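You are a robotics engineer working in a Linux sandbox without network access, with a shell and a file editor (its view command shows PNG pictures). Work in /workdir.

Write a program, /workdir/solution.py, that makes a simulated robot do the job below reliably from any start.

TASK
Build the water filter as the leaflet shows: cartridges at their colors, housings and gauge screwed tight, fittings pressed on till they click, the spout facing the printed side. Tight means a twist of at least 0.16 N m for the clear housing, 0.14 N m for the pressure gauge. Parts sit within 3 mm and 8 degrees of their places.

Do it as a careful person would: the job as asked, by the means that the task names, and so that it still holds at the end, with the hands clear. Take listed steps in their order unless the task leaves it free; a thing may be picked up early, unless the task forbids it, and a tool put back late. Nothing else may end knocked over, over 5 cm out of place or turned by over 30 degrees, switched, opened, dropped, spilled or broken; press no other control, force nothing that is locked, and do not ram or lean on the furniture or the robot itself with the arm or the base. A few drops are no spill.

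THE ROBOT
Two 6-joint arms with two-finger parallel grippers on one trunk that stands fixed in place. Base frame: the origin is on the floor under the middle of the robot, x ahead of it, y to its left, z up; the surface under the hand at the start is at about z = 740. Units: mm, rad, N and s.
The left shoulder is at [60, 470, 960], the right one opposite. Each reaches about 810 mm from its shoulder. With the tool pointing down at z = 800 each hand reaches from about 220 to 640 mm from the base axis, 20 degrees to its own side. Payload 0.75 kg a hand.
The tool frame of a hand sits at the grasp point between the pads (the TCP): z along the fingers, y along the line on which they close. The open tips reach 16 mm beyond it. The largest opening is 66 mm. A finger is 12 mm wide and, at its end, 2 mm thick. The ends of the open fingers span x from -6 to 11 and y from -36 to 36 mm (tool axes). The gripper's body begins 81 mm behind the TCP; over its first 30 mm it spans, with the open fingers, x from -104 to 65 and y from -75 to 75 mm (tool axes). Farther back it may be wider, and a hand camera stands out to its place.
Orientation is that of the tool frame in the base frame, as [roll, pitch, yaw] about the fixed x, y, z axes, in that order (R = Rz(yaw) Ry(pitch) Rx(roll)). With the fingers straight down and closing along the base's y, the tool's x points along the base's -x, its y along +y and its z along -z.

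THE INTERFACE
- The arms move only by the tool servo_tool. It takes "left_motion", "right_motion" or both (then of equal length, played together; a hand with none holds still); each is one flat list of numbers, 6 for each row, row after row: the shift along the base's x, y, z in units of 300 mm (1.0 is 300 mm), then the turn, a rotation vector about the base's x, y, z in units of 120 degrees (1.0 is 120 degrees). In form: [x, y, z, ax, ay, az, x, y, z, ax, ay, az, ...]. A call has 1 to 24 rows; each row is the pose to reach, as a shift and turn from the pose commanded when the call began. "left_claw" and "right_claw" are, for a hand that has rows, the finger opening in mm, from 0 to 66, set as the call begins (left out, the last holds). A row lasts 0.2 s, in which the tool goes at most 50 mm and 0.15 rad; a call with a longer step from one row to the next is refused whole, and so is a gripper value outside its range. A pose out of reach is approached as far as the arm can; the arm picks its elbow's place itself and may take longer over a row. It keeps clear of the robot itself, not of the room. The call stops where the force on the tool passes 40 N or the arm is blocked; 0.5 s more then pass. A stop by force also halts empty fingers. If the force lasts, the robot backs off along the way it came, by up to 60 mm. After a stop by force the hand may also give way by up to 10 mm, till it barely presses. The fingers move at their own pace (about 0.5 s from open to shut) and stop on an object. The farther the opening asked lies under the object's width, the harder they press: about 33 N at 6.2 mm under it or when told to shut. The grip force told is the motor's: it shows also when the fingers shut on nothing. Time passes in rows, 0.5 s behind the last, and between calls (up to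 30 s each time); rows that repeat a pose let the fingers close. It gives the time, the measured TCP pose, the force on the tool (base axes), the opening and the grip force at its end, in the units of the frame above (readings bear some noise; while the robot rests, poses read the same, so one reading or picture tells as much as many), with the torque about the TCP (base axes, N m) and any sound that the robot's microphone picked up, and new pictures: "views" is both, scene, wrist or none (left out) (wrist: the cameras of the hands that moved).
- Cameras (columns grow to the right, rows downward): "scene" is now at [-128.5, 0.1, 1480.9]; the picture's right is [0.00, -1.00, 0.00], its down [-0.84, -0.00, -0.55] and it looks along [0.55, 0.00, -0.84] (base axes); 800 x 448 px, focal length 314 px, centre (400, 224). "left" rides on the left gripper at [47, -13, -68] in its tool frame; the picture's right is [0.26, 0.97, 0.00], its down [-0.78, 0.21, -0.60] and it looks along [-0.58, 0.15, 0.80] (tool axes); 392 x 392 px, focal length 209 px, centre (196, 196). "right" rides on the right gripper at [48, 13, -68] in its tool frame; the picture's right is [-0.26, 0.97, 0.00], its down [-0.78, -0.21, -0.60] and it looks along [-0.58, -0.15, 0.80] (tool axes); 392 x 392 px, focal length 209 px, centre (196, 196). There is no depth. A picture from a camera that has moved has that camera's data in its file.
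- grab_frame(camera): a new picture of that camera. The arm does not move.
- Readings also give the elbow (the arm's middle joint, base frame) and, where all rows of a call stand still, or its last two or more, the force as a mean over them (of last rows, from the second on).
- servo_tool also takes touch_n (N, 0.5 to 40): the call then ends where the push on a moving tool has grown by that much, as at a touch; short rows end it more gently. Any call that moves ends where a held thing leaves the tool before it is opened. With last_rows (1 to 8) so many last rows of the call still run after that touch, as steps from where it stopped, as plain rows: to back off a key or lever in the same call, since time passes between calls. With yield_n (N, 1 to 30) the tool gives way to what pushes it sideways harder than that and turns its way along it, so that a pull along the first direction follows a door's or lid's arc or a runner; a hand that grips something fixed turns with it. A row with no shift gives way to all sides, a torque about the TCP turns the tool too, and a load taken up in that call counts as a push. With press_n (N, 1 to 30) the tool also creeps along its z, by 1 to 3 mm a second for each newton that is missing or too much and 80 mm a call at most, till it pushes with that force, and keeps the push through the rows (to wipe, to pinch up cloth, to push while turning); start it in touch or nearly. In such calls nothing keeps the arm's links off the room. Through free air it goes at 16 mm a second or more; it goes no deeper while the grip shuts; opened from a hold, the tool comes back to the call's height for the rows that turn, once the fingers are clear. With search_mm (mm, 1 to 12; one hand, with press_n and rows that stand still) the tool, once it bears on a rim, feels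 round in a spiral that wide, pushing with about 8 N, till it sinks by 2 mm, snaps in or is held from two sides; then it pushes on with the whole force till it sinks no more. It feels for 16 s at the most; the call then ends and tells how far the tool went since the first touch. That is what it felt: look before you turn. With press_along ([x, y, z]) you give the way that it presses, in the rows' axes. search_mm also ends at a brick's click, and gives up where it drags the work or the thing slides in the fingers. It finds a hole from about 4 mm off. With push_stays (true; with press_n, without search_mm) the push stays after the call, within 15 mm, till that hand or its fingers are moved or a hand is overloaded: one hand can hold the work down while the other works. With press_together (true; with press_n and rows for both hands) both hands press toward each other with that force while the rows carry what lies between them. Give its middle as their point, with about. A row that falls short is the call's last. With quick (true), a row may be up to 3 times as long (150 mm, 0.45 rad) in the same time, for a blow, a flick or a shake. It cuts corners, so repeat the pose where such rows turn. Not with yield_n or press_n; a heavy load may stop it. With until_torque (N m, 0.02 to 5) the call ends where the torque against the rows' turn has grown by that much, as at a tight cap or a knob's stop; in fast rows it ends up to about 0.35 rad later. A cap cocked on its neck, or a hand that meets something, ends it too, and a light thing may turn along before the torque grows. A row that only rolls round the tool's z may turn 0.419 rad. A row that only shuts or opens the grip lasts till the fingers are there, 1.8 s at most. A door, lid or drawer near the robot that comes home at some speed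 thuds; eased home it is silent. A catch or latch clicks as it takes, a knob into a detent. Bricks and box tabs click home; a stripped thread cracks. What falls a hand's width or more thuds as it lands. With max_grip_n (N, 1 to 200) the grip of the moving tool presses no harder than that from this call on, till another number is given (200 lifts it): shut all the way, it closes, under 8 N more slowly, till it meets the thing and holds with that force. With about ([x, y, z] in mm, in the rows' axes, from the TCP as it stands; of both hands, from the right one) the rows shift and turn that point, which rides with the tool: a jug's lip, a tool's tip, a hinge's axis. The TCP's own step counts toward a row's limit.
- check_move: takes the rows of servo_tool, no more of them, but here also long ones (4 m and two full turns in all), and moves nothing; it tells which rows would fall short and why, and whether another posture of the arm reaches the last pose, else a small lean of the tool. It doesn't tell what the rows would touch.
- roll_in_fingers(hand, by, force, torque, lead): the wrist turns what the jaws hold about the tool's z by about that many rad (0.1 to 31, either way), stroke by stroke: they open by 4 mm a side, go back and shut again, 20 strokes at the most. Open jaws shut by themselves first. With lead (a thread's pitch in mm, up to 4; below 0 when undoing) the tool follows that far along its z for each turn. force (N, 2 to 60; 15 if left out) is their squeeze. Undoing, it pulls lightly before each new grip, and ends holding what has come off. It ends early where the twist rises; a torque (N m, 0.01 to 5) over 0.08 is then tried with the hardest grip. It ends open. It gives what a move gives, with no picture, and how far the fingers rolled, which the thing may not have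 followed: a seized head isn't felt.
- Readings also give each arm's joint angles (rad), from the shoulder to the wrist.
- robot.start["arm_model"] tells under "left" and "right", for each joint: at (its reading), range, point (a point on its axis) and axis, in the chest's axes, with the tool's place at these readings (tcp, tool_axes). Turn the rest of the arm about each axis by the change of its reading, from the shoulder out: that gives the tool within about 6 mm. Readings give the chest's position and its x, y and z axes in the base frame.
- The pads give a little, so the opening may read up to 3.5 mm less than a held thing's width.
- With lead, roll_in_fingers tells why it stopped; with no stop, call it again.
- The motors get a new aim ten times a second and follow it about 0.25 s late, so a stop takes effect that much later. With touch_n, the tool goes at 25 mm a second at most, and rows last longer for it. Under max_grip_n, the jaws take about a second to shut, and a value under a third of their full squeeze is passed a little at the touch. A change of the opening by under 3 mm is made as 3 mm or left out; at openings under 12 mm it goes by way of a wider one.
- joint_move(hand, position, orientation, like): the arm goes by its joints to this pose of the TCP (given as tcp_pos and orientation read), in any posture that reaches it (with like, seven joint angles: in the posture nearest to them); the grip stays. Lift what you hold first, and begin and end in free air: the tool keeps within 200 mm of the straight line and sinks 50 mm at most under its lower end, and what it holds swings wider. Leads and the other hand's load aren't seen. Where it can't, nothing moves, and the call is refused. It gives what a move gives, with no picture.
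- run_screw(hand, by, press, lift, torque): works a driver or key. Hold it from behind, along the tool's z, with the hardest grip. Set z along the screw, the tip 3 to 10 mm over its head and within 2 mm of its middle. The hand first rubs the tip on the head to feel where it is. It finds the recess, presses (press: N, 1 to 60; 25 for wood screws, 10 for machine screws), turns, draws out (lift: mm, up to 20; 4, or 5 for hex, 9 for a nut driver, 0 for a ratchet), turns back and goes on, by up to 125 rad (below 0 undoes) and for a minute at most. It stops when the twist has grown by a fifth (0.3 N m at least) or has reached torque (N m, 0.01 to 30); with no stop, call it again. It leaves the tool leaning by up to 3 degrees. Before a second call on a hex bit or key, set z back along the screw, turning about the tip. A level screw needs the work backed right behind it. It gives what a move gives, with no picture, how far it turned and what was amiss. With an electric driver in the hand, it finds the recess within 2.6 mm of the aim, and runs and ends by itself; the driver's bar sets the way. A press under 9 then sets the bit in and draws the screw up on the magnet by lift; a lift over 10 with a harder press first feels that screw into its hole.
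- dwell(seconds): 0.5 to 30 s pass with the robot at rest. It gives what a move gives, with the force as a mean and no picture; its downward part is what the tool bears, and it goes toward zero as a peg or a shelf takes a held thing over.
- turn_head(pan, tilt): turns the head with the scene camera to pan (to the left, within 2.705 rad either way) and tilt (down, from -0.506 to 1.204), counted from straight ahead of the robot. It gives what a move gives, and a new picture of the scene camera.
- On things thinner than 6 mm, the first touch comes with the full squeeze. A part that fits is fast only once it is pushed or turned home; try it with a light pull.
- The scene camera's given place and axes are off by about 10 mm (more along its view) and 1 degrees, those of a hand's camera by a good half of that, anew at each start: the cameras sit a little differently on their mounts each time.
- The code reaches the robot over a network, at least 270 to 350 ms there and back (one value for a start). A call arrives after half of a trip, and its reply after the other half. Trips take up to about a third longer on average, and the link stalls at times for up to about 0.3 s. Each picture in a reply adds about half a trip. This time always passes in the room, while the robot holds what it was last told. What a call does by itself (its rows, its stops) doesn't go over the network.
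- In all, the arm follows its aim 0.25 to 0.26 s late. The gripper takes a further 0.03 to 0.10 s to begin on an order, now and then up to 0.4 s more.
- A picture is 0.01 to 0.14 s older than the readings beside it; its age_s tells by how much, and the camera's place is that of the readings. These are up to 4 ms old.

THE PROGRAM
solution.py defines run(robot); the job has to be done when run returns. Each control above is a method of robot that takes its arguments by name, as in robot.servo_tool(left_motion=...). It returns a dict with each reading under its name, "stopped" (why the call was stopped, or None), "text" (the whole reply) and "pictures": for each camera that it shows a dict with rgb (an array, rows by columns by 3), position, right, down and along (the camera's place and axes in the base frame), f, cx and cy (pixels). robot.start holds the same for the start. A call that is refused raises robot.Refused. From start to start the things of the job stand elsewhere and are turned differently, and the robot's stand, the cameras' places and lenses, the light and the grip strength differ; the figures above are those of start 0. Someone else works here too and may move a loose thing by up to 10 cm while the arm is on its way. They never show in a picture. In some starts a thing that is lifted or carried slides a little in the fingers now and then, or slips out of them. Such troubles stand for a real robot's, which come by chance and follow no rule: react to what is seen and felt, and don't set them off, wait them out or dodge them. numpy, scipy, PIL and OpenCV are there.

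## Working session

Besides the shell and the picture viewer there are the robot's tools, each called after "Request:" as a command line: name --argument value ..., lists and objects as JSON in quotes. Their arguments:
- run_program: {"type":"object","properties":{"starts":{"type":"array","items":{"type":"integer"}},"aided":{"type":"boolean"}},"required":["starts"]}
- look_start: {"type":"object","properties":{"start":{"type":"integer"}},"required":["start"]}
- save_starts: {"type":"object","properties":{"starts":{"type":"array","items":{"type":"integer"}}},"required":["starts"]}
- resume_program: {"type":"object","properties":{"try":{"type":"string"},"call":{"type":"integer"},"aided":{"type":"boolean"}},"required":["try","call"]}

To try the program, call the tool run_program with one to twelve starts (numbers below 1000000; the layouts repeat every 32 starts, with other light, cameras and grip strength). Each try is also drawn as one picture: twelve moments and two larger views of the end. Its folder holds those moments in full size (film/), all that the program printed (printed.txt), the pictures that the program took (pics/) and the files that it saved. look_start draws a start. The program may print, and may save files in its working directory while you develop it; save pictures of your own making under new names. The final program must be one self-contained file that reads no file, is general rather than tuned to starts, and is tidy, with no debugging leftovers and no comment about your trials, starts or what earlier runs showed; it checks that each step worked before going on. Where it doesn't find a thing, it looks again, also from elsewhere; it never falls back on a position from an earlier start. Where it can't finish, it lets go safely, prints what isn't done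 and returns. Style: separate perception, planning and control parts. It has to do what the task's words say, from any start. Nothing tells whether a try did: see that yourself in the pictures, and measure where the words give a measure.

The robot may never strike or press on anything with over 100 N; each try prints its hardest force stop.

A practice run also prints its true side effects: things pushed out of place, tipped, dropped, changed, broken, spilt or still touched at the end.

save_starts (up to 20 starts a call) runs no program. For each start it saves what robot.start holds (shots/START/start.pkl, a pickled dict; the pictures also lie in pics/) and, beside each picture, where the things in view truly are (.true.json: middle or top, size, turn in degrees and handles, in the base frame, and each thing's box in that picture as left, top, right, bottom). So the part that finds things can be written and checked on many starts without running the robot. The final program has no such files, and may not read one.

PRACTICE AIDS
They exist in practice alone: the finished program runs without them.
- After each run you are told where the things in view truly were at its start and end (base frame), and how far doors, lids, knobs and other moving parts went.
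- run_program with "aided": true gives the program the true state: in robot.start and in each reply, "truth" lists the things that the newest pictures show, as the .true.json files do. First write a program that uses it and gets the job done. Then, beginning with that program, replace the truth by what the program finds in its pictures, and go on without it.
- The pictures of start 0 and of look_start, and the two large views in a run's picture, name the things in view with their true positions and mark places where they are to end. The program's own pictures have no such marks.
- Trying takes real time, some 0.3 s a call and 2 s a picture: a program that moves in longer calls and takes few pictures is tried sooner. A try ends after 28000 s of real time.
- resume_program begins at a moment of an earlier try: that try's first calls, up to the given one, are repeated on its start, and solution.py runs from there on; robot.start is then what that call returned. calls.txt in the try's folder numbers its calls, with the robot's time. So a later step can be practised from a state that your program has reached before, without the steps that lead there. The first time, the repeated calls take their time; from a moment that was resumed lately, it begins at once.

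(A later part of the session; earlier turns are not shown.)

```bash
cd /workdir; cat src/30_space.py src/32_planner.py
```

```text
# ======================================================================================== planning

HOVER = 40.0
BODY_POINTS = surface_points(HAND_BODY, 20)
APPROACH_POINTS = surface_points(HAND_BODY + [solid.moved(pose(z=-HOVER)) for solid in HAND_BODY], 22)
ROBOT_BULK = [(box((-300, 190), (-700, 700), (765, 838), 'mask'), np.eye(4))] + [
    (drum(105, -130, 60, 'mask'), SHOULDER[hand]) for hand in HANDS]


@cache
def finger_points(opening):
    tips, roots = finger_solids(opening)[:2], finger_solids(opening)[2:]
    return np.vstack([tips[0].vertices[:4], tips[1].vertices[:4], surface_points(tips, 8), surface_points(roots, 16)])


class Relief:
    """Height map of everything that the hands must keep off."""
    CELL, CORNER, SHAPE = 2.0, np.array([-100.0, -950.0]), (650, 950)

    def __init__(self, pieces):
        self.heights = np.zeros(self.SHAPE, np.float32)
        self._grown = {}
        for solid, T in [*pieces, *ROBOT_BULK]:
            cells = self.cells(carry(T, solid.vertices))
            low = cells.min(0)
            inside = np.zeros(cells.max(0) - low + 1, np.uint8)
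            cv2.fillConvexPoly(inside, cv2.convexHull((cells - low)[:, ::-1].astype(np.int32)), 1)
            cells = np.argwhere(inside) + low
            planes = solid.planes @ inverse(T)
            roofs = planes[planes[:, 2] > 0.25]
            tops = (-(roofs[:, 3] + (cells * self.CELL + self.CORNER) @ roofs[:, :2].T) / roofs[:, 2]).min(1)
            np.maximum.at(self.heights, tuple(cells.T), tops)

    def cells(self, points):
        return np.rint((points[..., :2] - self.CORNER) / self.CELL).astype(np.int32).clip(0, np.subtract(self.SHAPE, 1))

    def grown(self, margin):
        if margin not in self._grown:
            disc = cv2.getStructuringElement(cv2.MORPH_ELLIPSE, (2 * int(margin / self.CELL) + 1,) * 2)
            self._grown[margin] = cv2.dilate(self.heights, disc) + min(margin, 25)
        return self._grown[margin]

    def clear(self, points, margin, floor=0.0):
        """Whether all points (last but one axis) keep the margin from things, and `floor` from the table."""
        cells = self.cells(points)
        return (points[..., 2] > np.maximum(self.grown(margin)[cells[..., 0], cells[..., 1]], TABLE_Z + floor)).all(-1)

    def room(self, T, opening):
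        """For each tool pose: 0 if the hand would touch on its way in, 1 if it just fits, up to 3 if it has plenty of room."""
        grades = np.zeros(len(T), int)
        for first in range(0, len(T), 500):
            batch = T[first:first + 500].astype(np.float32)
            fingers, body = carry(batch, finger_points(round(opening))), carry(batch, APPROACH_POINTS)
            fits = self.clear(fingers, 2.5, 1.2) & self.clear(body, 8, 6)
            grades[first:first + 500] = fits * (1 + self.clear(fingers, 8) * 1 + self.clear(body, 22, 14))
        return grades


def posture_cost(q):
    """How poorly the arm works in these postures; infinite beyond its limits and near its singular ones."""
    shoulder, elbow, wrist = q[..., 1], q[..., 2], q[..., 4]
    usable = ((q > JOINT_LOW + 0.1) & (q < JOINT_HIGH - (0.1, 0.025, 0.35, 0.1, 0.1, 0.1))).all(-1) & (elbow > 0.48) & (wrist > 0.33)
    cost = (3 * (0.95 - elbow).clip(0) ** 2 + 2 * (0.7 - wrist).clip(0) ** 2 + (wrist - 1.7).clip(0)
            + 15 * (shoulder - 1.1).clip(0) + 0.2 * q[..., 3] ** 2 + 0.02 * q[..., 5] ** 2)
    return np.where(usable, cost, np.inf)


def lean(T):
    """The angle between the fingers and straight down."""
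    return np.arccos((-T[..., 2, 2]).clip(-1, 1))


@dataclass(eq=False)
class Grasp:
    """A way to hold a part: the tool's pose in the part's frame, and whether it serves to put the part in place."""
    tool: np.ndarray
    width: float
    opening: float
    force: float
    final: bool


def spares_hand(kind, tool):
    """Whether the part stays clear of the hand's body when the tool is at this pose in the part's frame."""
    points = np.c_[carry(inverse(tool), kind.skin), np.ones(len(kind.skin))]
    return all((points @ solid.planes.T).max(1).min() > 5 for solid in HAND_BODY)


def pinches(kind, site, width, tilts, final=(-20, 45), floor=None, force=200.0, spare=8.0):
    """Grasps that close along the y axis of `site` and tilt about it. `floor` is a surface under the fingertips."""
    grasps = []
    for tilt in tilts:
        reach = 5.4 * np.cos(tilt * DEG) + 4.9 * abs(np.sin(tilt * DEG))
        rise = 0 if floor is None else max(0, floor + 1.8 + reach - site[2, 3])
        tool = site @ pose(z=rise) @ rot_y(np.pi - tilt * DEG) @ pose(*-PAD)
        if spares_hand(kind, tool):
            grasps.append(Grasp(tool, width, min(width + 2 * spare, MAX_OPENING), force,
                                final is not None and final[0] <= tilt <= final[1]))
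    return grasps


@cache
def grasps_of(kind):
    upright, any_tilt, sides = (-50, -45, -40, -35, *range(-30, 61, 10)), range(-150, 151, 10), (0, np.pi)
    if kind is SEAL:
        return pinches(kind, pose(z=5), 30, upright, floor=0, force=5)
    if kind is CAP:
        return pinches(kind, pose(z=13), 22, upright, floor=9)
    if kind is HOUSING:
        return (pinches(kind, pose(z=119), 57.6, any_tilt, (-5, 25))
                + [grasp for z in (92, 62, 32, 9) for grasp in pinches(kind, pose(z=z), 56.5, any_tilt, None)])
    if kind is BASE:
        return [grasp for post in POSTS for turn in np.arange(0, 360, 15) * DEG
                for grasp in pinches(kind, pose(*post, 35) @ rot_z(turn), 46, range(0, 51, 10), floor=PLATE_TOP + 1.5)]
    if kind is ELBOW:
        return [grasp for side in sides for grasp in
                pinches(kind, pose(z=20.7) @ rot_z(side), 21.2, upright)
                + pinches(kind, pose(z=14.8) @ rot_z(side + 9 * DEG) @ rot_x(np.pi / 2), 29.7, range(0, 360, 15), None)
                + pinches(kind, pose(z=14.8) @ rot_z(side - 9 * DEG) @ rot_x(np.pi / 2), 29.7, range(0, 360, 15), None)
                + [grasp for roll in (-9 * DEG, 9 * DEG) for grasp in
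                   pinches(kind, rot_z(roll) @ pose(8.6, 0, 20.7) @ rot_z(side + np.pi / 2), 38.4, any_tilt, None)]]
    if kind is SPOUT:
        tilts = [sign * tilt for sign in (-1, 1) for tilt in (45, 50, 55, 70, 85, 100, 115)]
        return [grasp for turn in range(0, 360, 15) for grasp in
                pinches(kind, pose(z=16) @ rot_z(turn * DEG), 34, tilts if turn % 180 in (75, 90, 105) else (45, 50), (40, 55), spare=11)]
    height = {GAUGE: 26, RED_CAP: 12, KNOB: 14}.get(kind, 72)
    grasps = pinches(kind, pose(z=height), 2 * kind.radius, upright if len(kind.rests) == 1 else sorted({*upright, *any_tilt}))
    return grasps + (pinches(kind, pose(z=8), 19.4, range(120, 241, 10), None) if kind is GAUGE else [])


@cache
def pushes_of(kind):
    """Tool poses (part's frame) to push a fitting down with the fingertips, and the opening to come in with.

    On the spout's hub the fingers close round the tube, so that they can't slide off.
    """
    top, opening, ahead = (HUB_TOP + 4, 24.0, 4.0) if kind is SPOUT else (kind.height, 0.0, 0.0)
    tools = [pose(z=top) @ rot_z(turn * DEG) @ pose(ahead) @ rot_y(np.pi - tilt * DEG) @ pose(*-FINGERTIP) @ pose(4.9 * (tilt > 0))
             for turn in range(0, 360, 15) for tilt in (0, 10, 20, 30, 45, 50, 55)]
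    return np.array([tool for tool in tools if spares_hand(kind, tool)]), opening


MOST_WRIST_BEND = 2.12


@dataclass
class Move:
    """One pick and place. `turn` picks one of the part's poses that are alike; `rest` is None if it goes on the base."""
    hand: str
    grasp: Grasp
    turn: np.ndarray
    target: np.ndarray
    rest: int
    cost: float


@dataclass
class Clearing:
    """An area that a part is to be put out of, marked by pieces, and the pose that the base is going to have."""
    pieces: list
    base: np.ndarray


def built(base, places):
    """The pieces of a base at this pose that carries the parts of these places."""
    return [(solid, base) for solid in BASE.solids] + [
        (solid, base @ place.mount(place.lodge)) for place in places for solid in place.kind.solids]


class Planner:
    """Chooses hands, grasps, resting spots and ways. `restlessness` blurs the costs, so that what failed is not repeated."""
    REGRASP_COST = 2.5

    def __init__(self, world):
        self.world, self.calibration = world, world.calibration
        self.dice, self.restlessness = np.random.default_rng(0), 0.0

    def relief(self, *without):
        return Relief(self.world.pieces(without))

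    def pose_costs(self, hand, T, opening, relief, rise=25.0, lean_weight=1.0):
        """The cost of working with the tool at each pose, which is entered from `rise` above."""
        flat = T.reshape(-1, 4, 4)
        costs = np.where(lean(flat) < 95 * DEG, lean_weight * (lean(flat) / 0.8) ** 2 + (flat[:, 2, 1] / 0.4) ** 2, np.inf)
        for height, back in ((0, 0), (rise, 0), (4, HOVER)):
            alive = np.flatnonzero(np.isfinite(costs))
            costs[alive] += posture_cost(self.calibration.joints(hand, raised(backed(flat[alive], back), height))) / 3
        alive = np.flatnonzero(np.isfinite(costs))
        costs[alive] += np.array([np.inf, 1.2, 0.5, 0])[relief.room(flat[alive], opening)]
        costs += self.restlessness * (self.dice.random() + self.dice.random(len(costs)))
        return costs.reshape(T.shape[:-2])

    def grasp_costs(self, kind, poses, relief, **options):
        """Costs for part poses of any shape, with two more axes: hand and grasp."""
        return np.stack([np.stack([self.pose_costs(hand, poses @ grasp.tool, grasp.opening, relief, **options)
                                   for grasp in grasps_of(kind)], -1) for hand in HANDS], -2)

    def free_spots(self, kind, rest, relief):
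        """Spots on the table with room for a part, spread out and at all turns, and the cost of their crowding."""
        outline = carry(kind.rests[rest], kind.vertices).astype(np.float32)
        outline = outline[ConvexHull(outline[:, :2]).vertices]
        outline = np.linspace(outline, np.roll(outline, 1, 0), 4, endpoint=False).reshape(-1, 3)
        outline = outline[np.unique(np.round(outline[:, :2] / 15), axis=0, return_index=True)[1]]
        grid = np.array(list(product(np.arange(250, 680, 15.0), np.arange(-600, 601, 15.0))))
        gaps = cv2.distanceTransform((relief.heights == 0).astype(np.uint8), cv2.DIST_L2, 5) * relief.CELL
        spots, rooms = [], []
        for yaw in np.linspace(0, 2 * np.pi, 18 if len(kind.yaws(kind.rests[rest])) > 1 else 1, endpoint=False):
            points = carry(on_table(*grid.T, yaw), np.vstack([outline, outline / 2]))
            room = gaps[tuple(np.moveaxis(relief.cells(points), -1, 0))].min(1) * self.world.lies_on_table(points, 30).all(1)
            while room.max() > 22:
                x, y = grid[room.argmax()]
                spots.append(on_table(x, y, yaw))
                rooms.append(room.max())
                room[length(grid - (x, y)) < 0.25 * abs(y) + 35] = 0
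        return np.reshape(spots, (-1, 4, 4)), (1 - np.array(rooms) / 70).clip(0)

    def resting_costs(self, kind, rest, relief):
        """Poses to put a part down in (spot, alike) and the costs of holding it there."""
        spots, crowding = self.free_spots(kind, rest, relief)
        states = kind.alike(spots @ kind.rests[rest], 24 if rest == 0 else 4)
        wobble = 8.0 * (kind is SPOUT and rest == 0)
        return states, self.grasp_costs(kind, states, relief) + crowding.reshape(-1, 1, 1, 1) + wobble

    def transfer(self, thing, place, postures, clearing=None):
        """The first move of the cheapest way to get a part to its place, by way of the table where that is better.

        With a clearing, that move has to end on the table, outside of it.
        """
        kind, grasps, around = thing.kind, grasps_of(thing.kind), self.relief(thing)
        turns = kind.alike(np.eye(4))
        picks = self.grasp_costs(kind, thing.pose @ turns, around)
        if np.isinf(picks).all():
            return None
        for h, hand in enumerate(HANDS):
            q = self.calibration.joints(hand, thing.pose @ turns[:, None] @ np.array([grasp.tool for grasp in grasps]))
            picks[:, h] += 0.05 * np.nan_to_num(np.abs(q - postures[hand])[..., 3:].sum(-1))
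        seats = kind.alike((clearing.base if clearing else self.world.base.pose) @ place.mount(place.release))
        inserts = self.grasp_costs(kind, seats, Relief([]) if clearing else around, lean_weight=4.0,
                                   rise=place.entry - place.release + 20)
        inserts[..., [not grasp.final for grasp in grasps]] = np.inf
        onward, tables = inserts.min(0), []
        options = [] if clearing else [(onward, seats[inserts.argmin(0)], None)]
        relief = Relief(self.world.pieces([thing]) + clearing.pieces) if clearing else around
        for rest in range(kind.usual if thing.rest in range(kind.usual) else len(kind.rests)):
            if options and min((picks.min(0) + ends).min() for ends, _, _ in options) < (9 if rest else self.REGRASP_COST):
                break
            tables.append(self.resting_costs(kind, rest, relief))
            for table_rest, (states, costs) in [*enumerate(tables)] * 3:
                if len(states):
                    worth = (costs + onward).min((1, 2, 3), keepdims=True).clip(0, 30 if clearing else np.inf)
                    puts = (costs + worth + self.REGRASP_COST).reshape(-1, *onward.shape)
                    options.append((puts.min(0), states.reshape(-1, 4, 4)[puts.argmin(0)], table_rest))
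                    onward = np.minimum(onward, puts.min(0))
        totals = picks.min(0) + np.reshape([ends for ends, _, _ in options], (-1, *onward.shape))
        for k, h, g in np.argwhere(np.isfinite(totals))[np.argsort(totals[np.isfinite(totals)])[:20]]:
            _, targets, rest = options[k]
            hand, tool, turn = HANDS[h], grasps[g].tool, turns[picks[:, h, g].argmin()]
            over = raised(targets[h, g], 20 if rest is not None else place.entry - place.release + 15)
            if self.route(hand, *self.calibration.joints(hand, np.array([thing.pose @ turn, over]) @ tool), around,
                          grasps[g].width, carry(inverse(tool), kind.skin)) is not None:
                return Move(hand, grasps[g], turn, targets[h, g], rest, totals[k, h, g])
        return None

    def refuge(self, hand, start, thing, held, opening):
        """Where a hand can put down the part that it holds: its pose there and its rest; None if nowhere."""
        kind, relief, options = thing.kind, self.relief(thing), []
        for rest, resting in enumerate(kind.rests):
            spots, crowding = self.free_spots(kind, rest, relief)
            states = kind.alike(spots @ resting)
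            costs = self.pose_costs(hand, states @ inverse(held), opening, relief) + crowding[:, None]
            options += [(costs[k], states[k], rest) for k in zip(*np.nonzero(np.isfinite(costs)))]
        for _, target, rest in sorted(options, key=lambda item: item[0])[:20]:
            goal = self.calibration.joints(hand, raised(target, 20) @ inverse(held))
            if self.route(hand, start, goal, relief, opening, carry(held, kind.skin)) is not None:
                return target, rest
        return None

    def can_take(self, thing, relief):
        return np.isfinite(self.grasp_costs(thing.kind, thing.kind.alike(thing.pose), relief)).any()

    def hemmed_in(self, base, places):
        """The loose parts that the base, standing at this pose, would keep the hands from when their turn comes."""
        last = {place.kind: k for k, place in enumerate(places)}
        return [thing for thing in self.world.loose() if length(thing.pose[:2, 3] - base[:2, 3]) < 380
                and not self.can_take(thing, Relief(self.world.leaflet.pieces + built(base, places[:last[thing.kind]])))]

    def obstacle(self, thing):
        """A loose part whose removal would let a hand get at the thing, or help to; None if there is none."""
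        near = sorted((other for other in self.world.loose() if other is not thing),
                      key=lambda other: length(other.pose[:2, 3] - thing.pose[:2, 3]))[:6]
        for count in range(1, len(near) + 1):
            if self.can_take(thing, self.relief(thing, *near[:count])):
                return near[count - 1]
        return None

    def best_pose(self, poses, opening, relief, hands=HANDS, **options):
        """The hand and the tool pose that suit best, or None."""
        costs = np.array([self.pose_costs(hand, poses, opening, relief, **options) for hand in hands])
        h, k = np.unravel_index(costs.argmin(), costs.shape)
        return (hands[h], poses[k]) if np.isfinite(costs[h, k]) else None

    def screwing(self, head, opening, relief):
        """The hand, and the range of its last joint, to turn a part whose head is at this point (tool straight down)."""
        best = (0, None)
        for hand in HANDS:
            q = np.tile(self.calibration.joints(hand, pose(*head) @ rot_y(np.pi)), (31, 1))
            q[:, 5] = np.linspace(-150, 150, 31) * DEG
            if np.isfinite(posture_cost(q[15])):
                free = relief.room(self.calibration.tool(hand, q), opening) > 0
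                edges = np.flatnonzero(np.diff(np.r_[0, free, 0])).reshape(-1, 2)
                for first, end in edges[np.diff(edges)[:, 0] > 6]:
                    best = max(best, (end - first + 10 / (1 + posture_cost(q[15])), (hand, q[first, 5], q[end - 1, 5])),
                               key=lambda item: item[0])
        return best[1]

    # ---- ways

    def lifted(self, hand, q, height, radius):
        """Postures from q straight up by `height`, drawn in where the arm would get too stretched, then to `radius`."""
        T, shoulder = self.calibration.tool(hand, q), self.calibration.shoulder(hand)[:3, 3]
        wrist = T[:3, 3] - HAND_LENGTH * T[:3, 2] - shoulder
        rises = np.r_[np.arange(12, min(height, 40), 12), np.arange(45, height, 30), height]
        radii = np.minimum(length(wrist[:2]), np.sqrt(max(597, length(wrist)) ** 2 - (wrist[2] + rises) ** 2))
        rises, radii = np.r_[rises, height], np.r_[radii, min(radii[-1], radius)]
        shifts = np.outer(radii / length(wrist[:2]) - 1, wrist[:2])
        way = np.vstack([q, self.calibration.joints(hand, pose(*shifts.T, rises) @ T)])
        way[:, 4] = way[:, 4].clip(None, max(q[4], MOST_WRIST_BEND))
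        return way

    def route(self, hand, start, goal, relief, opening, load=None):
        """Postures that lead from start to goal over all things; `load` are points of a held part (tool frame)."""
        points = np.vstack([finger_points(round(opening)), BODY_POINTS] + ([] if load is None else [load]))
        lowest = [carry(self.calibration.tool(hand, q), points)[:, 2].min() for q in (start, goal)]
        far = length(forward(start)[:2, 3] - forward(goal)[:2, 3]) > 150
        heights = np.roll(np.arange(30, 280, 30), -3 * far)
        for margin, radius, cruise in product((25, 12), (600, 430, 300), TABLE_Z + heights):
            up, down = (self.lifted(hand, q, max(cruise - z, 0), radius) for q, z in zip((start, goal), lowest))
            across = np.linspace(up[-1], down[-1], 30)
            if not ((across > JOINT_LOW) & (across < JOINT_HIGH)).all() or np.vstack([up, down])[:, 4].min() < 0.25:
                continue
            ends = np.vstack([part for way in (up, down) for part in (np.linspace(way[-2], way[-1], 8), way[way[:, 4] == MOST_WRIST_BEND])])
            if (relief.clear(carry(self.calibration.tool(hand, across), points), margin, margin).all()
                    and relief.clear(carry(self.calibration.tool(hand, ends), points), margin / 2).all()):
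                way = np.vstack([up, up[-1:], down[-1:], down[::-1]])
                return way[np.r_[True, length(np.diff(way, axis=0)) > 1e-4]][1:]
        return None

    def lookout(self, hand, work, thing):
        """A posture near the working pose from which the hand's camera sees the thing well, from above."""
        best, mount, relief = (-np.inf, None), self.calibration.mount(hand), self.relief()
        points = carry(thing.pose, thing.kind.skin)
        top = max(points[:, 2].max(), TABLE_Z + thing.kind.height * (thing.doubt >= UNCONFIRMED))
        for swing, back, rise in product((0, 25, 50), (55, 90, 130), (0, 25, 50, 90)):
            T = raised(backed(work @ rot_y(-swing * DEG), back), rise)
            q = self.calibration.joints(hand, T)
            seen, sight = carry(inverse(T @ mount), points), points.mean(0) - (T @ mount)[:3, 3]
            above = carry(T, finger_points(MAX_OPENING))[:, 2].min() > top + 12
            if above and np.isfinite(posture_cost(q)) and relief.room(T[None], MAX_OPENING)[0] > 1:
                score = (np.mean((np.abs(seen[:, :2]) < 0.85 * seen[:, 2:]).all(1)) - (back + rise + swing) / 600
                         + min(-sight[2] / length(sight), 0.85) + self.restlessness * self.dice.random() / 2)
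                best = max(best, (score, q), key=lambda item: item[0])
        return best[1]

    def viewpoints(self, hand, point, relief, distances=(260, 420), count=1200):
        """Safe postures, high over the table, from which the hand's camera looks at a point."""
        dice, mount = np.random.default_rng(1), self.calibration.mount(hand)
        offset = point - SHOULDER[hand][:3, 3]
        T = (rot_z(np.arctan2(offset[1], offset[0]) + dice.uniform(-1, 1, count))
             @ rot_y(np.pi - dice.uniform(0, 0.9, count)) @ rot_z(dice.uniform(-2.8, 2.8, count)))
        sight = carry(T @ mount, (0, 0.22, 1)) - (T @ mount)[:, :3, 3]
        T = pose(*(point - sight * dice.uniform(*distances, (count, 1)) - (T @ mount)[:, :3, 3]).T) @ T
        q = self.calibration.joints(hand, T)
        points = carry(T, np.vstack([finger_points(MAX_OPENING), BODY_POINTS])[::3])
        return q[(posture_cost(q) < 1.5) & (sight[:, 2] < -0.65) & relief.clear(points, 40, 165)]

    def overlook(self, point, distances=(260, 420)):
        """The hand and the posture that look down on a point most steeply, or None."""
        relief = self.relief()
        views = [(self.calibration.camera(hand, q)[2, 2] + length(SHOULDER[hand][:3, 3] - point) / 1000
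                  + self.restlessness * self.dice.random() / 2, hand, q)
                 for hand in HANDS for q in self.viewpoints(hand, point, relief, distances)]
        return min(views, key=lambda item: item[0])[1:] if views else None

    def glances(self, point):
        """For each hand some posture from which it sees a point close by."""
        relief = self.relief()
        views = [(hand, self.viewpoints(hand, point, relief, (170, 260))) for hand in HANDS]
        return [(hand, self.dice.choice(postures)) for hand, postures in views if len(postures)]

    def calibration_postures(self, hand, relief, count):
        """Views of the base that together tell most about the arm's errors."""
        candidates = self.viewpoints(hand, carry(self.calibration.base, (0, 0, PLATE_TOP)), relief)[:120]
        weights = [self.calibration.sensitivity(lambda: self.calibration.camera(hand, q)) / np.repeat((0.5, 0.003), 3)[:, None]
                   for q in candidates]
        covariance, chosen = np.diag(Calibration.PRIOR ** 2), []
        for _ in range(min(count, len(candidates))):
            k = np.argmax([np.linalg.det(np.eye(6) + A @ covariance @ A.T) for A in weights])
            A = weights[k]
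            covariance = covariance - covariance @ A.T @ np.linalg.solve(np.eye(6) + A @ covariance @ A.T, A @ covariance)
            chosen.append(candidates[k])
        return sorted(chosen, key=lambda q: q[5])

    # ---- where the base should stand

    def base_costs(self, bases, places):
        """How hard the open steps would be with the base at each of these poses."""
        total = np.zeros(len(bases))
        for place in places:
            at = carry(bases, (*place.xy, 0))
            total += ((290 - at[:, 0]).clip(0) / 20) ** 2
            total += ((110 - np.abs(carry(inverse(self.world.leaflet.pose), at)[:, 0])).clip(0) / 40) ** 2
            if place.kind is SPOUT:
                tools = [grasp.tool for grasp in grasps_of(SPOUT) if grasp.final and grasp.tool[1, 2] < -0.7]
                poses, relief = bases[:, None] @ place.mount(place.release) @ tools, Relief(self.world.leaflet.pieces)
                total += 2 * np.min([self.pose_costs(hand, poses, 56, relief, 40, 0) for hand in HANDS], (0, 2)).clip(0, 25)
                continue
            sources = [thing.pose[:2, 3] for thing in self.world.loose(place.kind)]
            upright = 520 if place.kind is HOUSING else 545
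            limit = upright + {HOUSING: 42, GAUGE: 25}.get(place.kind, 130)
            costs = []
            for hand in HANDS:
                shoulder = SHOULDER[hand][:2, 3]
                reach = length(at[:, :2] - shoulder)
                relay = np.mean([np.clip((length(source - shoulder) - 580) / 60, 0, 2.5) for source in sources] or [0])
                costs.append(((reach - upright + 15).clip(0) / 60) ** 2 + relay * (1 if place.kind.usual == 1 else 0.4)
                             + (reach > limit) * (15 + (reach - limit) / 10))
            total += np.min(costs, 0)
        corners = carry(bases, [(x, y, 0) for x in (-150, 150) for y in (-68, 68)])
        return np.where((self.world.lies_on_table(corners, 12) & (corners[..., 0] > 215)).all(1), total, 1e4)

    def base_drags(self, places):
        """Ways to drag the base to a better place: (poses on the way, parts that are in the way), best first."""
        base, shifts = self.calibration.base, np.arange(-260, 261, 20.0)
        steps = np.array(list(product(shifts, shifts, np.arange(-120, 121, 10) * DEG)))
        pivot = carry(base, (*POSTS[1], 0))

        def dragged(step):
            return pose(*pivot) @ pose(step[..., 0], step[..., 1]) @ rot_z(step[..., 2]) @ pose(*-pivot) @ base

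        gains = min(self.base_costs(base[None], places)[0], 300) - self.base_costs(dragged(steps), places) - (
            3 + length(steps[:, :2]) / 100 + 1.5 * np.abs(steps[:, 2]))
        things = self.world.loose() + [self.world.leaflet]
        skins = [carry(thing.pose, thing.kind.skin) for thing in things]
        skins = [skin[skin[:, 2] < skin[:, 2].min() + 80][:, :3] for skin in skins]
        skins = [skin[np.unique(np.round(skin[:, :2] / 10), axis=0, return_index=True)[1]] for skin in skins]
        firsts = np.cumsum([0] + [len(skin) for skin in skins[:-1]])
        points = np.vstack(skins)
        needed = np.minimum(base_gaps(base[None], points)[0] - 3, 18)
        ranked = []
        for k in np.argsort(-gains)[:2500]:
            if gains[k] <= max([0] + sorted(item[0] for item in ranked)[-40:-39]):
                break
            way = dragged(steps[k] * np.linspace(0, 1, 9)[:, None])
            hit = np.add.reduceat((base_gaps(way, points) < needed).any(0), firsts) > 0
            blockers = [thing for thing, flag in zip(things, hit) if flag]
            if not hit[-1] and gains[k] > 3 * len(blockers):
                ranked.append((gains[k] - 3 * len(blockers), way, blockers))
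        return [item[1:] for item in sorted(ranked, key=lambda item: -item[0])[:40]]

    def base_grasp(self, way, without):
        """The hand and grasp to drag the base along these poses, or None."""
        grasps = grasps_of(BASE)
        tools = np.array([grasp.tool for grasp in grasps])
        here, around = self.relief(*without), self.relief(self.world.base, *without)
        costs = np.array([self.pose_costs(hand, way[0] @ tools, MAX_OPENING, here) for hand in HANDS])
        costs += np.abs(carry(tools, PAD)[:, 0]) / 40
        for h, hand in enumerate(HANDS):
            alive = np.flatnonzero(np.isfinite(costs[h]))
            poses = way[::2, None] @ tools[alive]
            q = np.nan_to_num(self.calibration.joints(hand, poses))
            costs[h, alive] += self.pose_costs(hand, poses, MAX_OPENING, around).mean(0) + 6 * (1.05 - q[..., 2].min(0)).clip(0)
            costs[h, alive[(np.abs(np.diff(q, axis=0)) > 1).any((0, 2))]] = np.inf
        h, g = np.unravel_index(costs.argmin(), costs.shape)
        return (HANDS[h], grasps[g]) if np.isfinite(costs[h, g]) else None


def base_gaps(bases, points):
    """Distances of points from the base plate, for each of its poses."""
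    beyond = np.abs(carry(inverse(bases), points)[..., :2]) - (150, 68)
    return length(beyond.clip(0)) + beyond.max(-1).clip(None, 0)
```

```bash
cd /workdir; cat src/12_parts.py src/40_control.py
```

```text
def ring_solids(outer, inner, bottom, top, material, pieces=12):
    arcs = (np.arange(pieces)[:, None] + np.linspace(0, 1, 4)) * 2 * np.pi / pieces
    return [Solid(np.array([(r * np.cos(a), r * np.sin(a), z) for z in (bottom, top)
                            for r, angles in ((outer, arc), (inner, arc[[0, -1]])) for a in angles]), material)
            for arc in arcs]


HUB_TOP = 28.0


def spout_solids(hub, hub_ends, tube, material):
    arch = [(24.2 * (1 - np.cos(a)), 104.7 + 24.2 * np.sin(a)) for a in np.linspace(0, np.pi, 9)]
    line = [(0, hub_ends[1])] + arch + [(48.4, 94.5)]
    return [drum(hub, *hub_ends, material, 1)] + [rod(tube, a, b, material) for a, b in zip(line, line[1:])]


def lying(height, middle, pitch=0.0, roll=0.0):
    """A part on its side, its axis along x; the point at `middle` on its axis is `height` over the origin."""
    return pose(z=height) @ rot_y(np.pi / 2 + pitch) @ rot_z(np.pi / 2 + roll) @ pose(z=-middle)


def upturned(height):
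    return pose(z=height) @ rot_x(np.pi)


@dataclass(eq=False)
class Kind:
    """A sort of thing. Its frame has z up and its origin under its axis, as it sits in the filter.

    `rests` are its poses on the table, upright first; beyond the `usual` number it is in them only after a tumble.
    `hollow` tells ends apart that have one outline: two radii, and how much darker the first is at least at the open end.
    """
    name: str
    solids: list
    rests: list = field(default_factory=lambda: [np.eye(4)])
    usual: int = 1
    round: bool = True
    least_share: float = 0.55
    gleam: list = None
    hollow: tuple = None

    def look(self, rest):
        """The solids that show in a picture: of a mirror lying on the table only what reflects the room."""
        return self.gleam if self.gleam and rest else self.solids

    def least_score(self, rest):
        """How well the colours match at the least where the thing really is; a standing mirror looks like the table."""
        return 0.1 if self.gleam and not rest else 0.27

    @cached_property
    def vertices(self):
        return np.vstack([solid.vertices for solid in self.solids])

    @cached_property
    def skin(self):
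        return surface_points(self.solids, 10)

    @cached_property
    def height(self):
        return self.vertices[:, 2].max()

    @cached_property
    def radius(self):
        return length(self.vertices[:, :2]).max()

    @cached_property
    def middle(self):
        return np.array([0, 0, self.height / 2])

    def flipped(self, T):
        """The pose T turned end over end."""
        return T @ upturned(self.height)

    def alike(self, T, count=24):
        """All poses that put this sort of thing into the same space as T does."""
        return T[..., None, :, :] @ rot_z(np.linspace(0, 2 * np.pi, count if self.round else 1, endpoint=False))

    def yaws(self, rest):
        """The turns on the table that look different."""
        if self.round and abs(rest[2, 2]) > 0.99:
            return np.zeros(1)
        extent = length(carry(rest, self.vertices)[:, :2]).max()
        return np.linspace(0, 2 * np.pi, 4 * int(2 + extent / 9), endpoint=False)


def cartridge(colour):
    return Kind(colour + ' cartridge', [drum(19.8, 0, 90, colour, 1), drum(7, 90, 90.05, 'mask', sharp=False)],
                [np.eye(4), lying(19.8, 45)])


BASE = Kind('filter base', base_solids(), round=False)
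SEAL = Kind('rubber seal', ring_solids(14.9, 6.9, 0, 9, 'black'), [np.eye(4), lying(14.9, 4.5)])
CAP = Kind('blue cap', [drum(23.5, 0, 9, 'blue', 1), drum(11, 9, 17, 'blue')], [np.eye(4), lying(23.5, 4.5), upturned(17)],
           hollow=(18.5, 12.3, 0.12))
CARTRIDGES = [cartridge(colour) for colour in ('white', 'black', 'orange')]
RED_CAP = Kind('red port cap', [drum(10, 0, 19, 'red', 1.5)], [np.eye(4), lying(10, 9.5), upturned(19)], hollow=(2.5, 7, 0.22))
KNOB = Kind('green flow knob', [drum(15.8, 0, 22, 'green', 1.5)], [np.eye(4), lying(15.8, 11), upturned(22)],
            hollow=(2.5, 8, 0.22))
GAUGE = Kind('pressure gauge', [drum(9.7, 0, 18.5, 'brass'), drum(20, 18.5, 32.4, 'black', 1), drum(18, 32.4, 32.5, 'white'),
                                drum(4.8, -0.05, 0, 'black')],
             [np.eye(4), lying(20, 20), lying(17, 18.5, -32 * DEG), upturned(32.5)])
ELBOW = Kind('inlet elbow', [drum(10.6, 0, 29.7, 'grey', 1), rod(7, (0, 20.7), (23.8, 20.7), 'grey', 1.1),
                             rod(5.5, (23.8, 20.7), (27.7, 20.7), 'blue')],
             [np.eye(4), lying(10.6, 15, roll=-9 * DEG), lying(10.6, 15, roll=189 * DEG), upturned(29.7)], usual=3, round=False)
HOUSING = Kind('clear housing', ring_solids(28.8, 26.4, 0, 17.8, 'white')
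               + [drum(28, 17.8, 108, 'clear'), drum(28.8, 108, 130.8, 'white', 1.5)],
               [np.eye(4), lying(28.8, 65.4), upturned(130.8)], usual=2)
SPOUT = Kind('spout', spout_solids(17, (0, HUB_TOP), 4.15, 'mirror'),
             [np.eye(4), lying(13.1, 62, 6.3 * DEG, -3 * DEG), lying(13.1, 62, 6.3 * DEG, 183 * DEG)],
             usual=3, round=False, least_share=0.4, gleam=spout_solids(16, (2, 25), 3.5, 'gleam'))
LEAFLET = Kind('leaflet', [box((0, 3), (-210, 210), zs, material, material != 'mask').moved(rot_y(28 * DEG))
                           for zs, material in (((0, 110), 'white'), ((110, 302), 'mask'))]
               + [box((8, 150), (-210, 210), (0, 3), 'mask', False)], round=False)
TABLE = Kind('table', [box((-360, 360), (-650, 650), (-1, 0), 'wood')], round=False)
PLATFORM = box((-300, 183), (-700, 700), (765, 833), 'mask', False)
PARTS = [CARTRIDGES[2], CARTRIDGES[0], *[HOUSING] * 3, CARTRIDGES[1], *[CAP] * 3, GAUGE, KNOB, RED_CAP, SPOUT, ELBOW,
         *[SEAL] * 3]


@dataclass(eq=False)
class Thing:
    """One real thing and where it is believed to be.

    `rest` tells how it rests on the table (None if it is caught askew); `mount` is its pose on the base once it sits there.
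    """
    kind: Kind
    pose: np.ndarray = None
    rest: int = 0
    doubt: float = 0.0
    mount: np.ndarray = None

    @property
    def spot(self):
        """Its place on the table: the frame that its rest pose is given in."""
        return on_table(*self.pose[:2, 3]) if self.rest is None else self.pose @ inverse(self.kind.rests[self.rest])

    @property
    def pieces(self):
        return [(solid, self.pose) for solid in self.kind.solids]


@dataclass(eq=False)
class Place:
    """Where a part belongs on the base, and how it is fixed there.

    The heights are those of its lower end: where it meets the base, where it is let go, where it lodges by itself.
    """
    kind: Kind
    xy: tuple
    entry: float
    release: float
    lodge: float
    fixing: str = ''
    yaw: float = 0.0
    part: Thing = None
    fixed: bool = False
    seen: bool = False

    @property
    def done(self):
        return self.seen and (self.fixed or not self.fixing)

    @property
    def seat(self):
        return self.mount(PLATE_TOP if self.fixed else self.lodge)

    def mount(self, z):
        return pose(*self.xy, z) @ rot_z(self.yaw)

    def __str__(self):
        return self.kind.name + (f' of stage {POSTS.index(self.xy) + 1}' if self.xy in POSTS else '')


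def leaflet_steps():
    """The places in the order of the leaflet."""
    return ([Place(ELBOW, PORTS[0], PORT_TOP, 27, 27, 'press', np.pi),
             Place(RED_CAP, PORTS[2], PORT_TOP, 27, 27, 'press'),
             Place(KNOB, PORTS[3], PORT_TOP, 27, 27, 'press'),
             Place(GAUGE, PORTS[1], PORT_TOP, 32, 31, 'screw')]
            + [Place(SEAL, post, POST_TOP, 43, BOSS_TOP) for post in POSTS]
            + [Place(kind, post, POST_TOP, 51, 49) for post, kind in zip(POSTS, CARTRIDGES)]
            + [Place(CAP, post, 139, 135, 133.5) for post in POSTS]
            + [Place(HOUSING, post, 143, 37, 35.5, 'screw') for post in POSTS]
            + [Place(SPOUT, PORTS[4], PORT_TOP, 29, 27, 'press', -np.pi / 2)])


# ========================================================================================= control

class Mishap(Exception):
    """A step did not go as it should."""


class Overload(Mishap):
    """The robot stopped at its force limit; in a stretched arm, friction makes up most of that force."""


class Link:
    """The connection to the robot, its newest reading, and whether a click was heard."""

    def __init__(self, robot):
        self.robot, self.reading, self.clicked = robot, robot.start, False

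    def call(self, control, **arguments):
        try:
            self.reading = getattr(self.robot, control)(**arguments)
        except self.robot.Refused as refusal:
            raise Mishap(f'{control} was refused: {refusal}')
        self.clicked |= any(word in str(self.reading.get('heard', '')) for word in ('snap', 'click'))
        return self.reading

    def overview(self):
        return self.call('turn_head', pan=0.0, tilt=0.87)


STIFFNESS = np.array([43, 265, 227, 10.4, 37.1, 10.4])
EVERY_JOINT = np.ones(6)


class Arm:
    """One soft arm. A joint moves only once its command is beyond the edge of a band of friction around it.

    Poses are true tool poses; `point` is the point of the tool frame that has to be exact.
    """

    def __init__(self, link, hand, calibration):
        self.link, self.hand, self.calibration = link, hand, calibration
        self.bias, self.drag = np.zeros((2, 6)), 5.0
        self.resync()

    def read(self, name):
        return self.link.reading[f'{self.hand}_{name}']

    @property
    def q(self):
        return joint_reading(self.link.reading, self.hand)

    @property
    def tool(self):
        return self.calibration.tool(self.hand, self.q)

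    @property
    def width(self):
        return self.read('gripper_width')

    def posture(self, T):
        q = self.calibration.joints(self.hand, T)
        if not ((q > JOINT_LOW) & (q < JOINT_HIGH)).all():
            raise Mishap('a pose is out of reach')
        return q

    def error(self, T, point):
        tool = self.tool
        return np.r_[carry(T, point) - carry(tool, point), rotation_vector(T @ inverse(tool))]

    def edge(self, q, direction):
        """How far the commands lead the joints when these just slide in the given directions (0: rest mid-band)."""
        weight = gravity_torques(q)
        middle = weight * (0, -0.16, -0.09, -0.56, -0.3, 0) + (0, -0.17, 0, 0, 0, 0)
        half = np.array([0.16, 0.5 + 0.08 * abs(weight[1]), 0.44, 0.15, 0.22, 0.21])
        return (middle + direction * half) * DEG + self.bias[0] * (1 - direction) / 2 + self.bias[1] * (1 + direction) / 2

    def bearing(self):
        """The upward force on the tool, from the torque of the shoulder, less that joint's friction on the way down."""
        axes, origins, frames = joint_axes(self.q)
        return -axes[1] @ np.cross(origins[3], self.read('ft_force')) / length(frames[-1][:2, 3]) - self.drag

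    # ---- commands

    def resync(self):
        """Makes the robot's commanded pose a known one, at which the arm rests."""
        self.command = self.q + self.edge(self.q, 0 * EVERY_JOINT)
        T = SHOULDER[self.hand] @ forward(self.command)
        self.link.call('joint_move', hand=self.hand, position=T[:3, 3].tolist(),
                       orientation=Rotation.from_matrix(T[:3, :3]).as_euler('xyz').tolist(),
                       like=np.insert(self.command * JOINT_SIGN[self.hand], 2, 0).tolist())

    @staticmethod
    def subdivide(commands):
        """The rows that lead through the commands without a step that is too long."""
        rows = []
        for start, end in zip(commands, commands[1:]):
            most_turn, count = (0.4 if np.allclose(start[:5], end[:5], 0, 1e-9) else 0.14), 1
            while True:
                poses = forward(np.linspace(start, end, count + 1))
                steps = np.array([between(A, B) for A, B in zip(poses, poses[1:])])
                excess = max(length(steps[:, :3]).max() / 45, length(steps[:, 3:]).max() / most_turn,
                             np.abs(end - start).max() / count / 0.4)
                if excess <= 1:
                    break
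                count = int(count * excess) + 1
            rows += list(np.linspace(start, end, count + 1)[1:])
        return rows

    def send(self, commands, claw=None, **options):
        """Plays joint commands. False if a torque limit ended them."""
        rows = self.subdivide([self.command, *commands])
        if claw is not None:
            options[self.hand + '_claw'] = float(claw)
        while rows:
            count, start = len(rows) if len(rows) <= 24 else 18, forward(self.command)
            motion = [np.r_[(T - start)[:3, 3] / 300, rotation_vector(T @ inverse(start)) / (120 * DEG)]
                      for T in forward(rows[:count])]
            reading = self.link.call('servo_tool', **{self.hand + '_motion': np.ravel(motion).tolist()}, **options)
            self.command, rows = rows[count - 1], rows[count:]
            if reading['stopped'] or 'out of reach' in reading['text']:
                miss = between(forward(self.command), forward(self.q))
                self.resync()
                if 'the torque grew' in str(reading['stopped']):
                    return False
                if 'passed its limit' in str(reading['stopped']):
                    raise Overload(reading['stopped'])
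                if reading['stopped'] or length(miss[:3]) > 20 or length(miss[3:]) > 0.2:
                    raise Mishap(reading['stopped'] or 'a pose is out of reach')
        return True

    def follow(self, postures, **options):
        """Goes through free air by way of these postures, and learns about friction from where it ends."""
        start = self.q
        steps = np.diff([start, *postures], axis=0)
        commands = [q + self.edge(q, (step / max(0.04 * np.abs(step).max(), 0.02 * DEG)).clip(-1, 1))
                    for q, step in zip(postures, steps)]
        self.send(commands + commands[-1:], **options)
        last, direction = steps[-1], np.sign(steps[-1])
        miss = self.command - self.q - self.edge(self.q, direction)
        sliding = np.abs(last) > max(0.15 * DEG, 0.04 * np.abs(last).max())
        for joint in np.flatnonzero(sliding & (np.abs(miss) < 0.6 * DEG)):
            self.bias[int(last[joint] > 0), joint] += 0.15 * miss[joint]
        self.bias = self.bias.clip(-0.35 * DEG, 0.35 * DEG)
        if last[1] > 0.2 * DEG and self.q[1] - start[1] > DEG:
            self.drag += 0.3 * self.bearing()

    def line(self, T, step=12.0, **options):
        start = self.tool
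        change = between(start, T)
        count = int(max(length(change[:3]) / step, length(change[3:]) / 0.12)) + 1
        self.follow([self.posture(blend(start, T, share)) for share in np.linspace(0, 1, count + 1)[1:]], **options)

    def relax(self):
        self.send([self.q + self.edge(self.q, 0 * EVERY_JOINT)])

    def photograph(self):
        self.send([self.command], views='wrist')
        return self.link.reading

    def grip(self, force):
        self.send([self.command] * (4 if force > 100 else 8 if force > 8 else 14), claw=0, max_grip_n=force)

    def open(self, opening):
        self.send([self.command] * 3, claw=opening, max_grip_n=200)

    def roll(self, angle, pace, **options):
        count = int(abs(angle) / pace) + 1
        return self.send(self.command + np.outer(np.linspace(0, angle, count + 1)[1:], np.eye(6)[5]), **options)

    def strain(self, q, force, point):
        """The command at which the tool, standing at q, presses with the force.

        The elbow rests mid-band, as its friction would read as a large force.
        """
        lead = jacobian(q, point)[:3].T @ force / 1000 / STIFFNESS
        return q + self.edge(q, (lead / (0.3 * DEG)).clip(-1, 1) * (1, 1, 0, 1, 1, 1)) + lead

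    def twisting(self):
        """The torque (N m) with which the wrist's last joint pulls beyond its friction."""
        return STIFFNESS[5] * (self.command - self.q - self.edge(self.q, EVERY_JOINT))[5]

    # ---- fine motion

    def correction(self, J, wanted, reluctance, joints):
        """The joint motion that gives the wanted one, preferring joints that are about to slide, and the lead it needs."""
        q, count = self.q, len(joints)
        lead = self.command - q
        slack = np.r_[(self.edge(q, EVERY_JOINT) - lead)[joints], (lead - self.edge(q, -EVERY_JOINT))[joints]].clip(0)
        penalty = np.diag(1 / np.tile(reluctance, 2) / DEG + slack / (0.37 * DEG) ** 2)
        both = nnls(np.vstack([np.hstack([J, -J]), penalty]), np.r_[wanted, np.zeros(2 * count)], maxiter=500)[0]
        motion = both[:count] - both[count:]
        lead = np.where(motion > 0, slack[:count], -slack[count:]) * np.where(np.abs(motion) > 0.3 * DEG, 1, 0.7)
        return np.where(np.abs(motion) > 0.02 * DEG, 0.8 * motion + lead, 0)

    def nudge(self, T, point):
        weights = 1 / np.array([0.3, 0.3, 0.7, 0.5 * DEG, 0.5 * DEG, 0.7 * DEG])
        self.send([self.command + self.correction(jacobian(self.q, point) * weights[:, None], self.error(T, point) * weights,
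                                                  np.full(6, 1.5), np.arange(6))])

    def settle(self, T, point, tolerance=0.7, tries=8):
        for _ in range(tries):
            if length(self.error(T, point) / (1, 1, 2, 1.7 * DEG, 1.7 * DEG, 2.5 * DEG)) < tolerance:
                break
            self.nudge(T, point)

    def glide(self, T, point, step=3.0, limit=4.0):
        """Creeps straight down to T until it meets something; gives the height that is left."""
        left = -self.error(T, point)[2]
        for _ in range(12 + int(left)):
            if left < 0.6:
                break
            self.nudge(raised(T, max(0, left - step)), point)
            before, left = left, -self.error(T, point)[2]
            if before - left < 0.3 * min(step, before) and self.bearing() > limit:
                break
        return left

    def line_up(self, T, point):
        """Sets all joints but the shoulder so that the shoulder alone will bring the tool down to T."""
        weights, others = 1 / np.array([0.2, 0.2, 0.6 * DEG, 0.6 * DEG, DEG]), np.array([0, 2, 3, 4, 5])
        for _ in range(14):
            q = self.q
            resting = (q + self.edge(q, 0 * EVERY_JOINT))[2]
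            for _ in range(3):
                q[1] += (carry(T, point) - carry(self.calibration.tool(self.hand, q), point))[2] / jacobian(q, point)[2, 1]
            tool, J, command = self.calibration.tool(self.hand, q), jacobian(q, point), self.command.copy()
            error = np.r_[(carry(T, point) - carry(tool, point))[:2], rotation_vector(T @ inverse(tool))]
            if length(error[:2]) > 0.4 or length(error[2:4]) > 1.2 * DEG:
                J = np.delete(J - np.outer(J[:, 1], J[2] / J[2, 1]), 2, 0)[:, others]
                command[others] += self.correction(J * weights[:, None], error * weights, (0.7, 0.4, 1.5, 1.5, 1.5), others)
            elif abs(command[2] - resting) < 0.15 * DEG:
                break
            if command[2] == self.command[2]:
                command[2] = resting
            self.send([command])

    def sink(self, T, point, step=2.0, limit=4.0):
        """Lowers the tool by the shoulder alone to the height of T, until it meets something; gives the height left."""
        left = -self.error(T, point)[2]
        for _ in range(30):
            if left < 0.5:
                break
            q, command = self.q, self.command.copy()
            command[1] = max(command[1], (q + self.edge(q, EVERY_JOINT))[1] - 0.1 * DEG)
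            command[1] -= min(left, step) / jacobian(q, point)[2, 1]
            self.send([command])
            before, left = left, -self.error(T, point)[2]
            if before - left < 0.3 * min(step, before) and self.bearing() > limit:
                break
        return left

    def enter(self, T, point, depth, limit):
        """Passes through T, exactly just below it, and goes on down by `depth`; gives the depth that is left."""
        self.line(raised(T, 5), 5)
        self.line_up(raised(T, -1), point)
        return self.sink(raised(T, -depth), point, limit=limit)

    def haul(self, poses):
        """Pulls something heavy along the tool poses, taking most of its weight off the table meanwhile."""
        start, lift, stops = self.tool, jacobian(self.q, PAD)[:3].T @ (0, 0, 5) / 1000 / STIFFNESS, 0
        lead = lift
        for T in raised(np.array([start, start, *poses, poses[-1]]), 2):
            q = self.posture(T)
            command = q + self.edge(q, ((q - self.q) / (0.3 * DEG)).clip(-1, 1)) + lead
            try:
                self.send(np.linspace(self.command, command, 4 + int(abs(q - self.q)[2] / (0.7 * DEG)))[1:])
                lead = (lead + 0.5 * (q - self.q)).clip(-HAUL_TORQUES / STIFFNESS, HAUL_TORQUES / STIFFNESS)
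            except Overload:
                lead, stops = lift, stops + 1
                if stops > 3:
                    raise
        self.line(poses[-1])


HAUL_TORQUES = np.array([5, 4, 3, 1.5, 2, 1])
```

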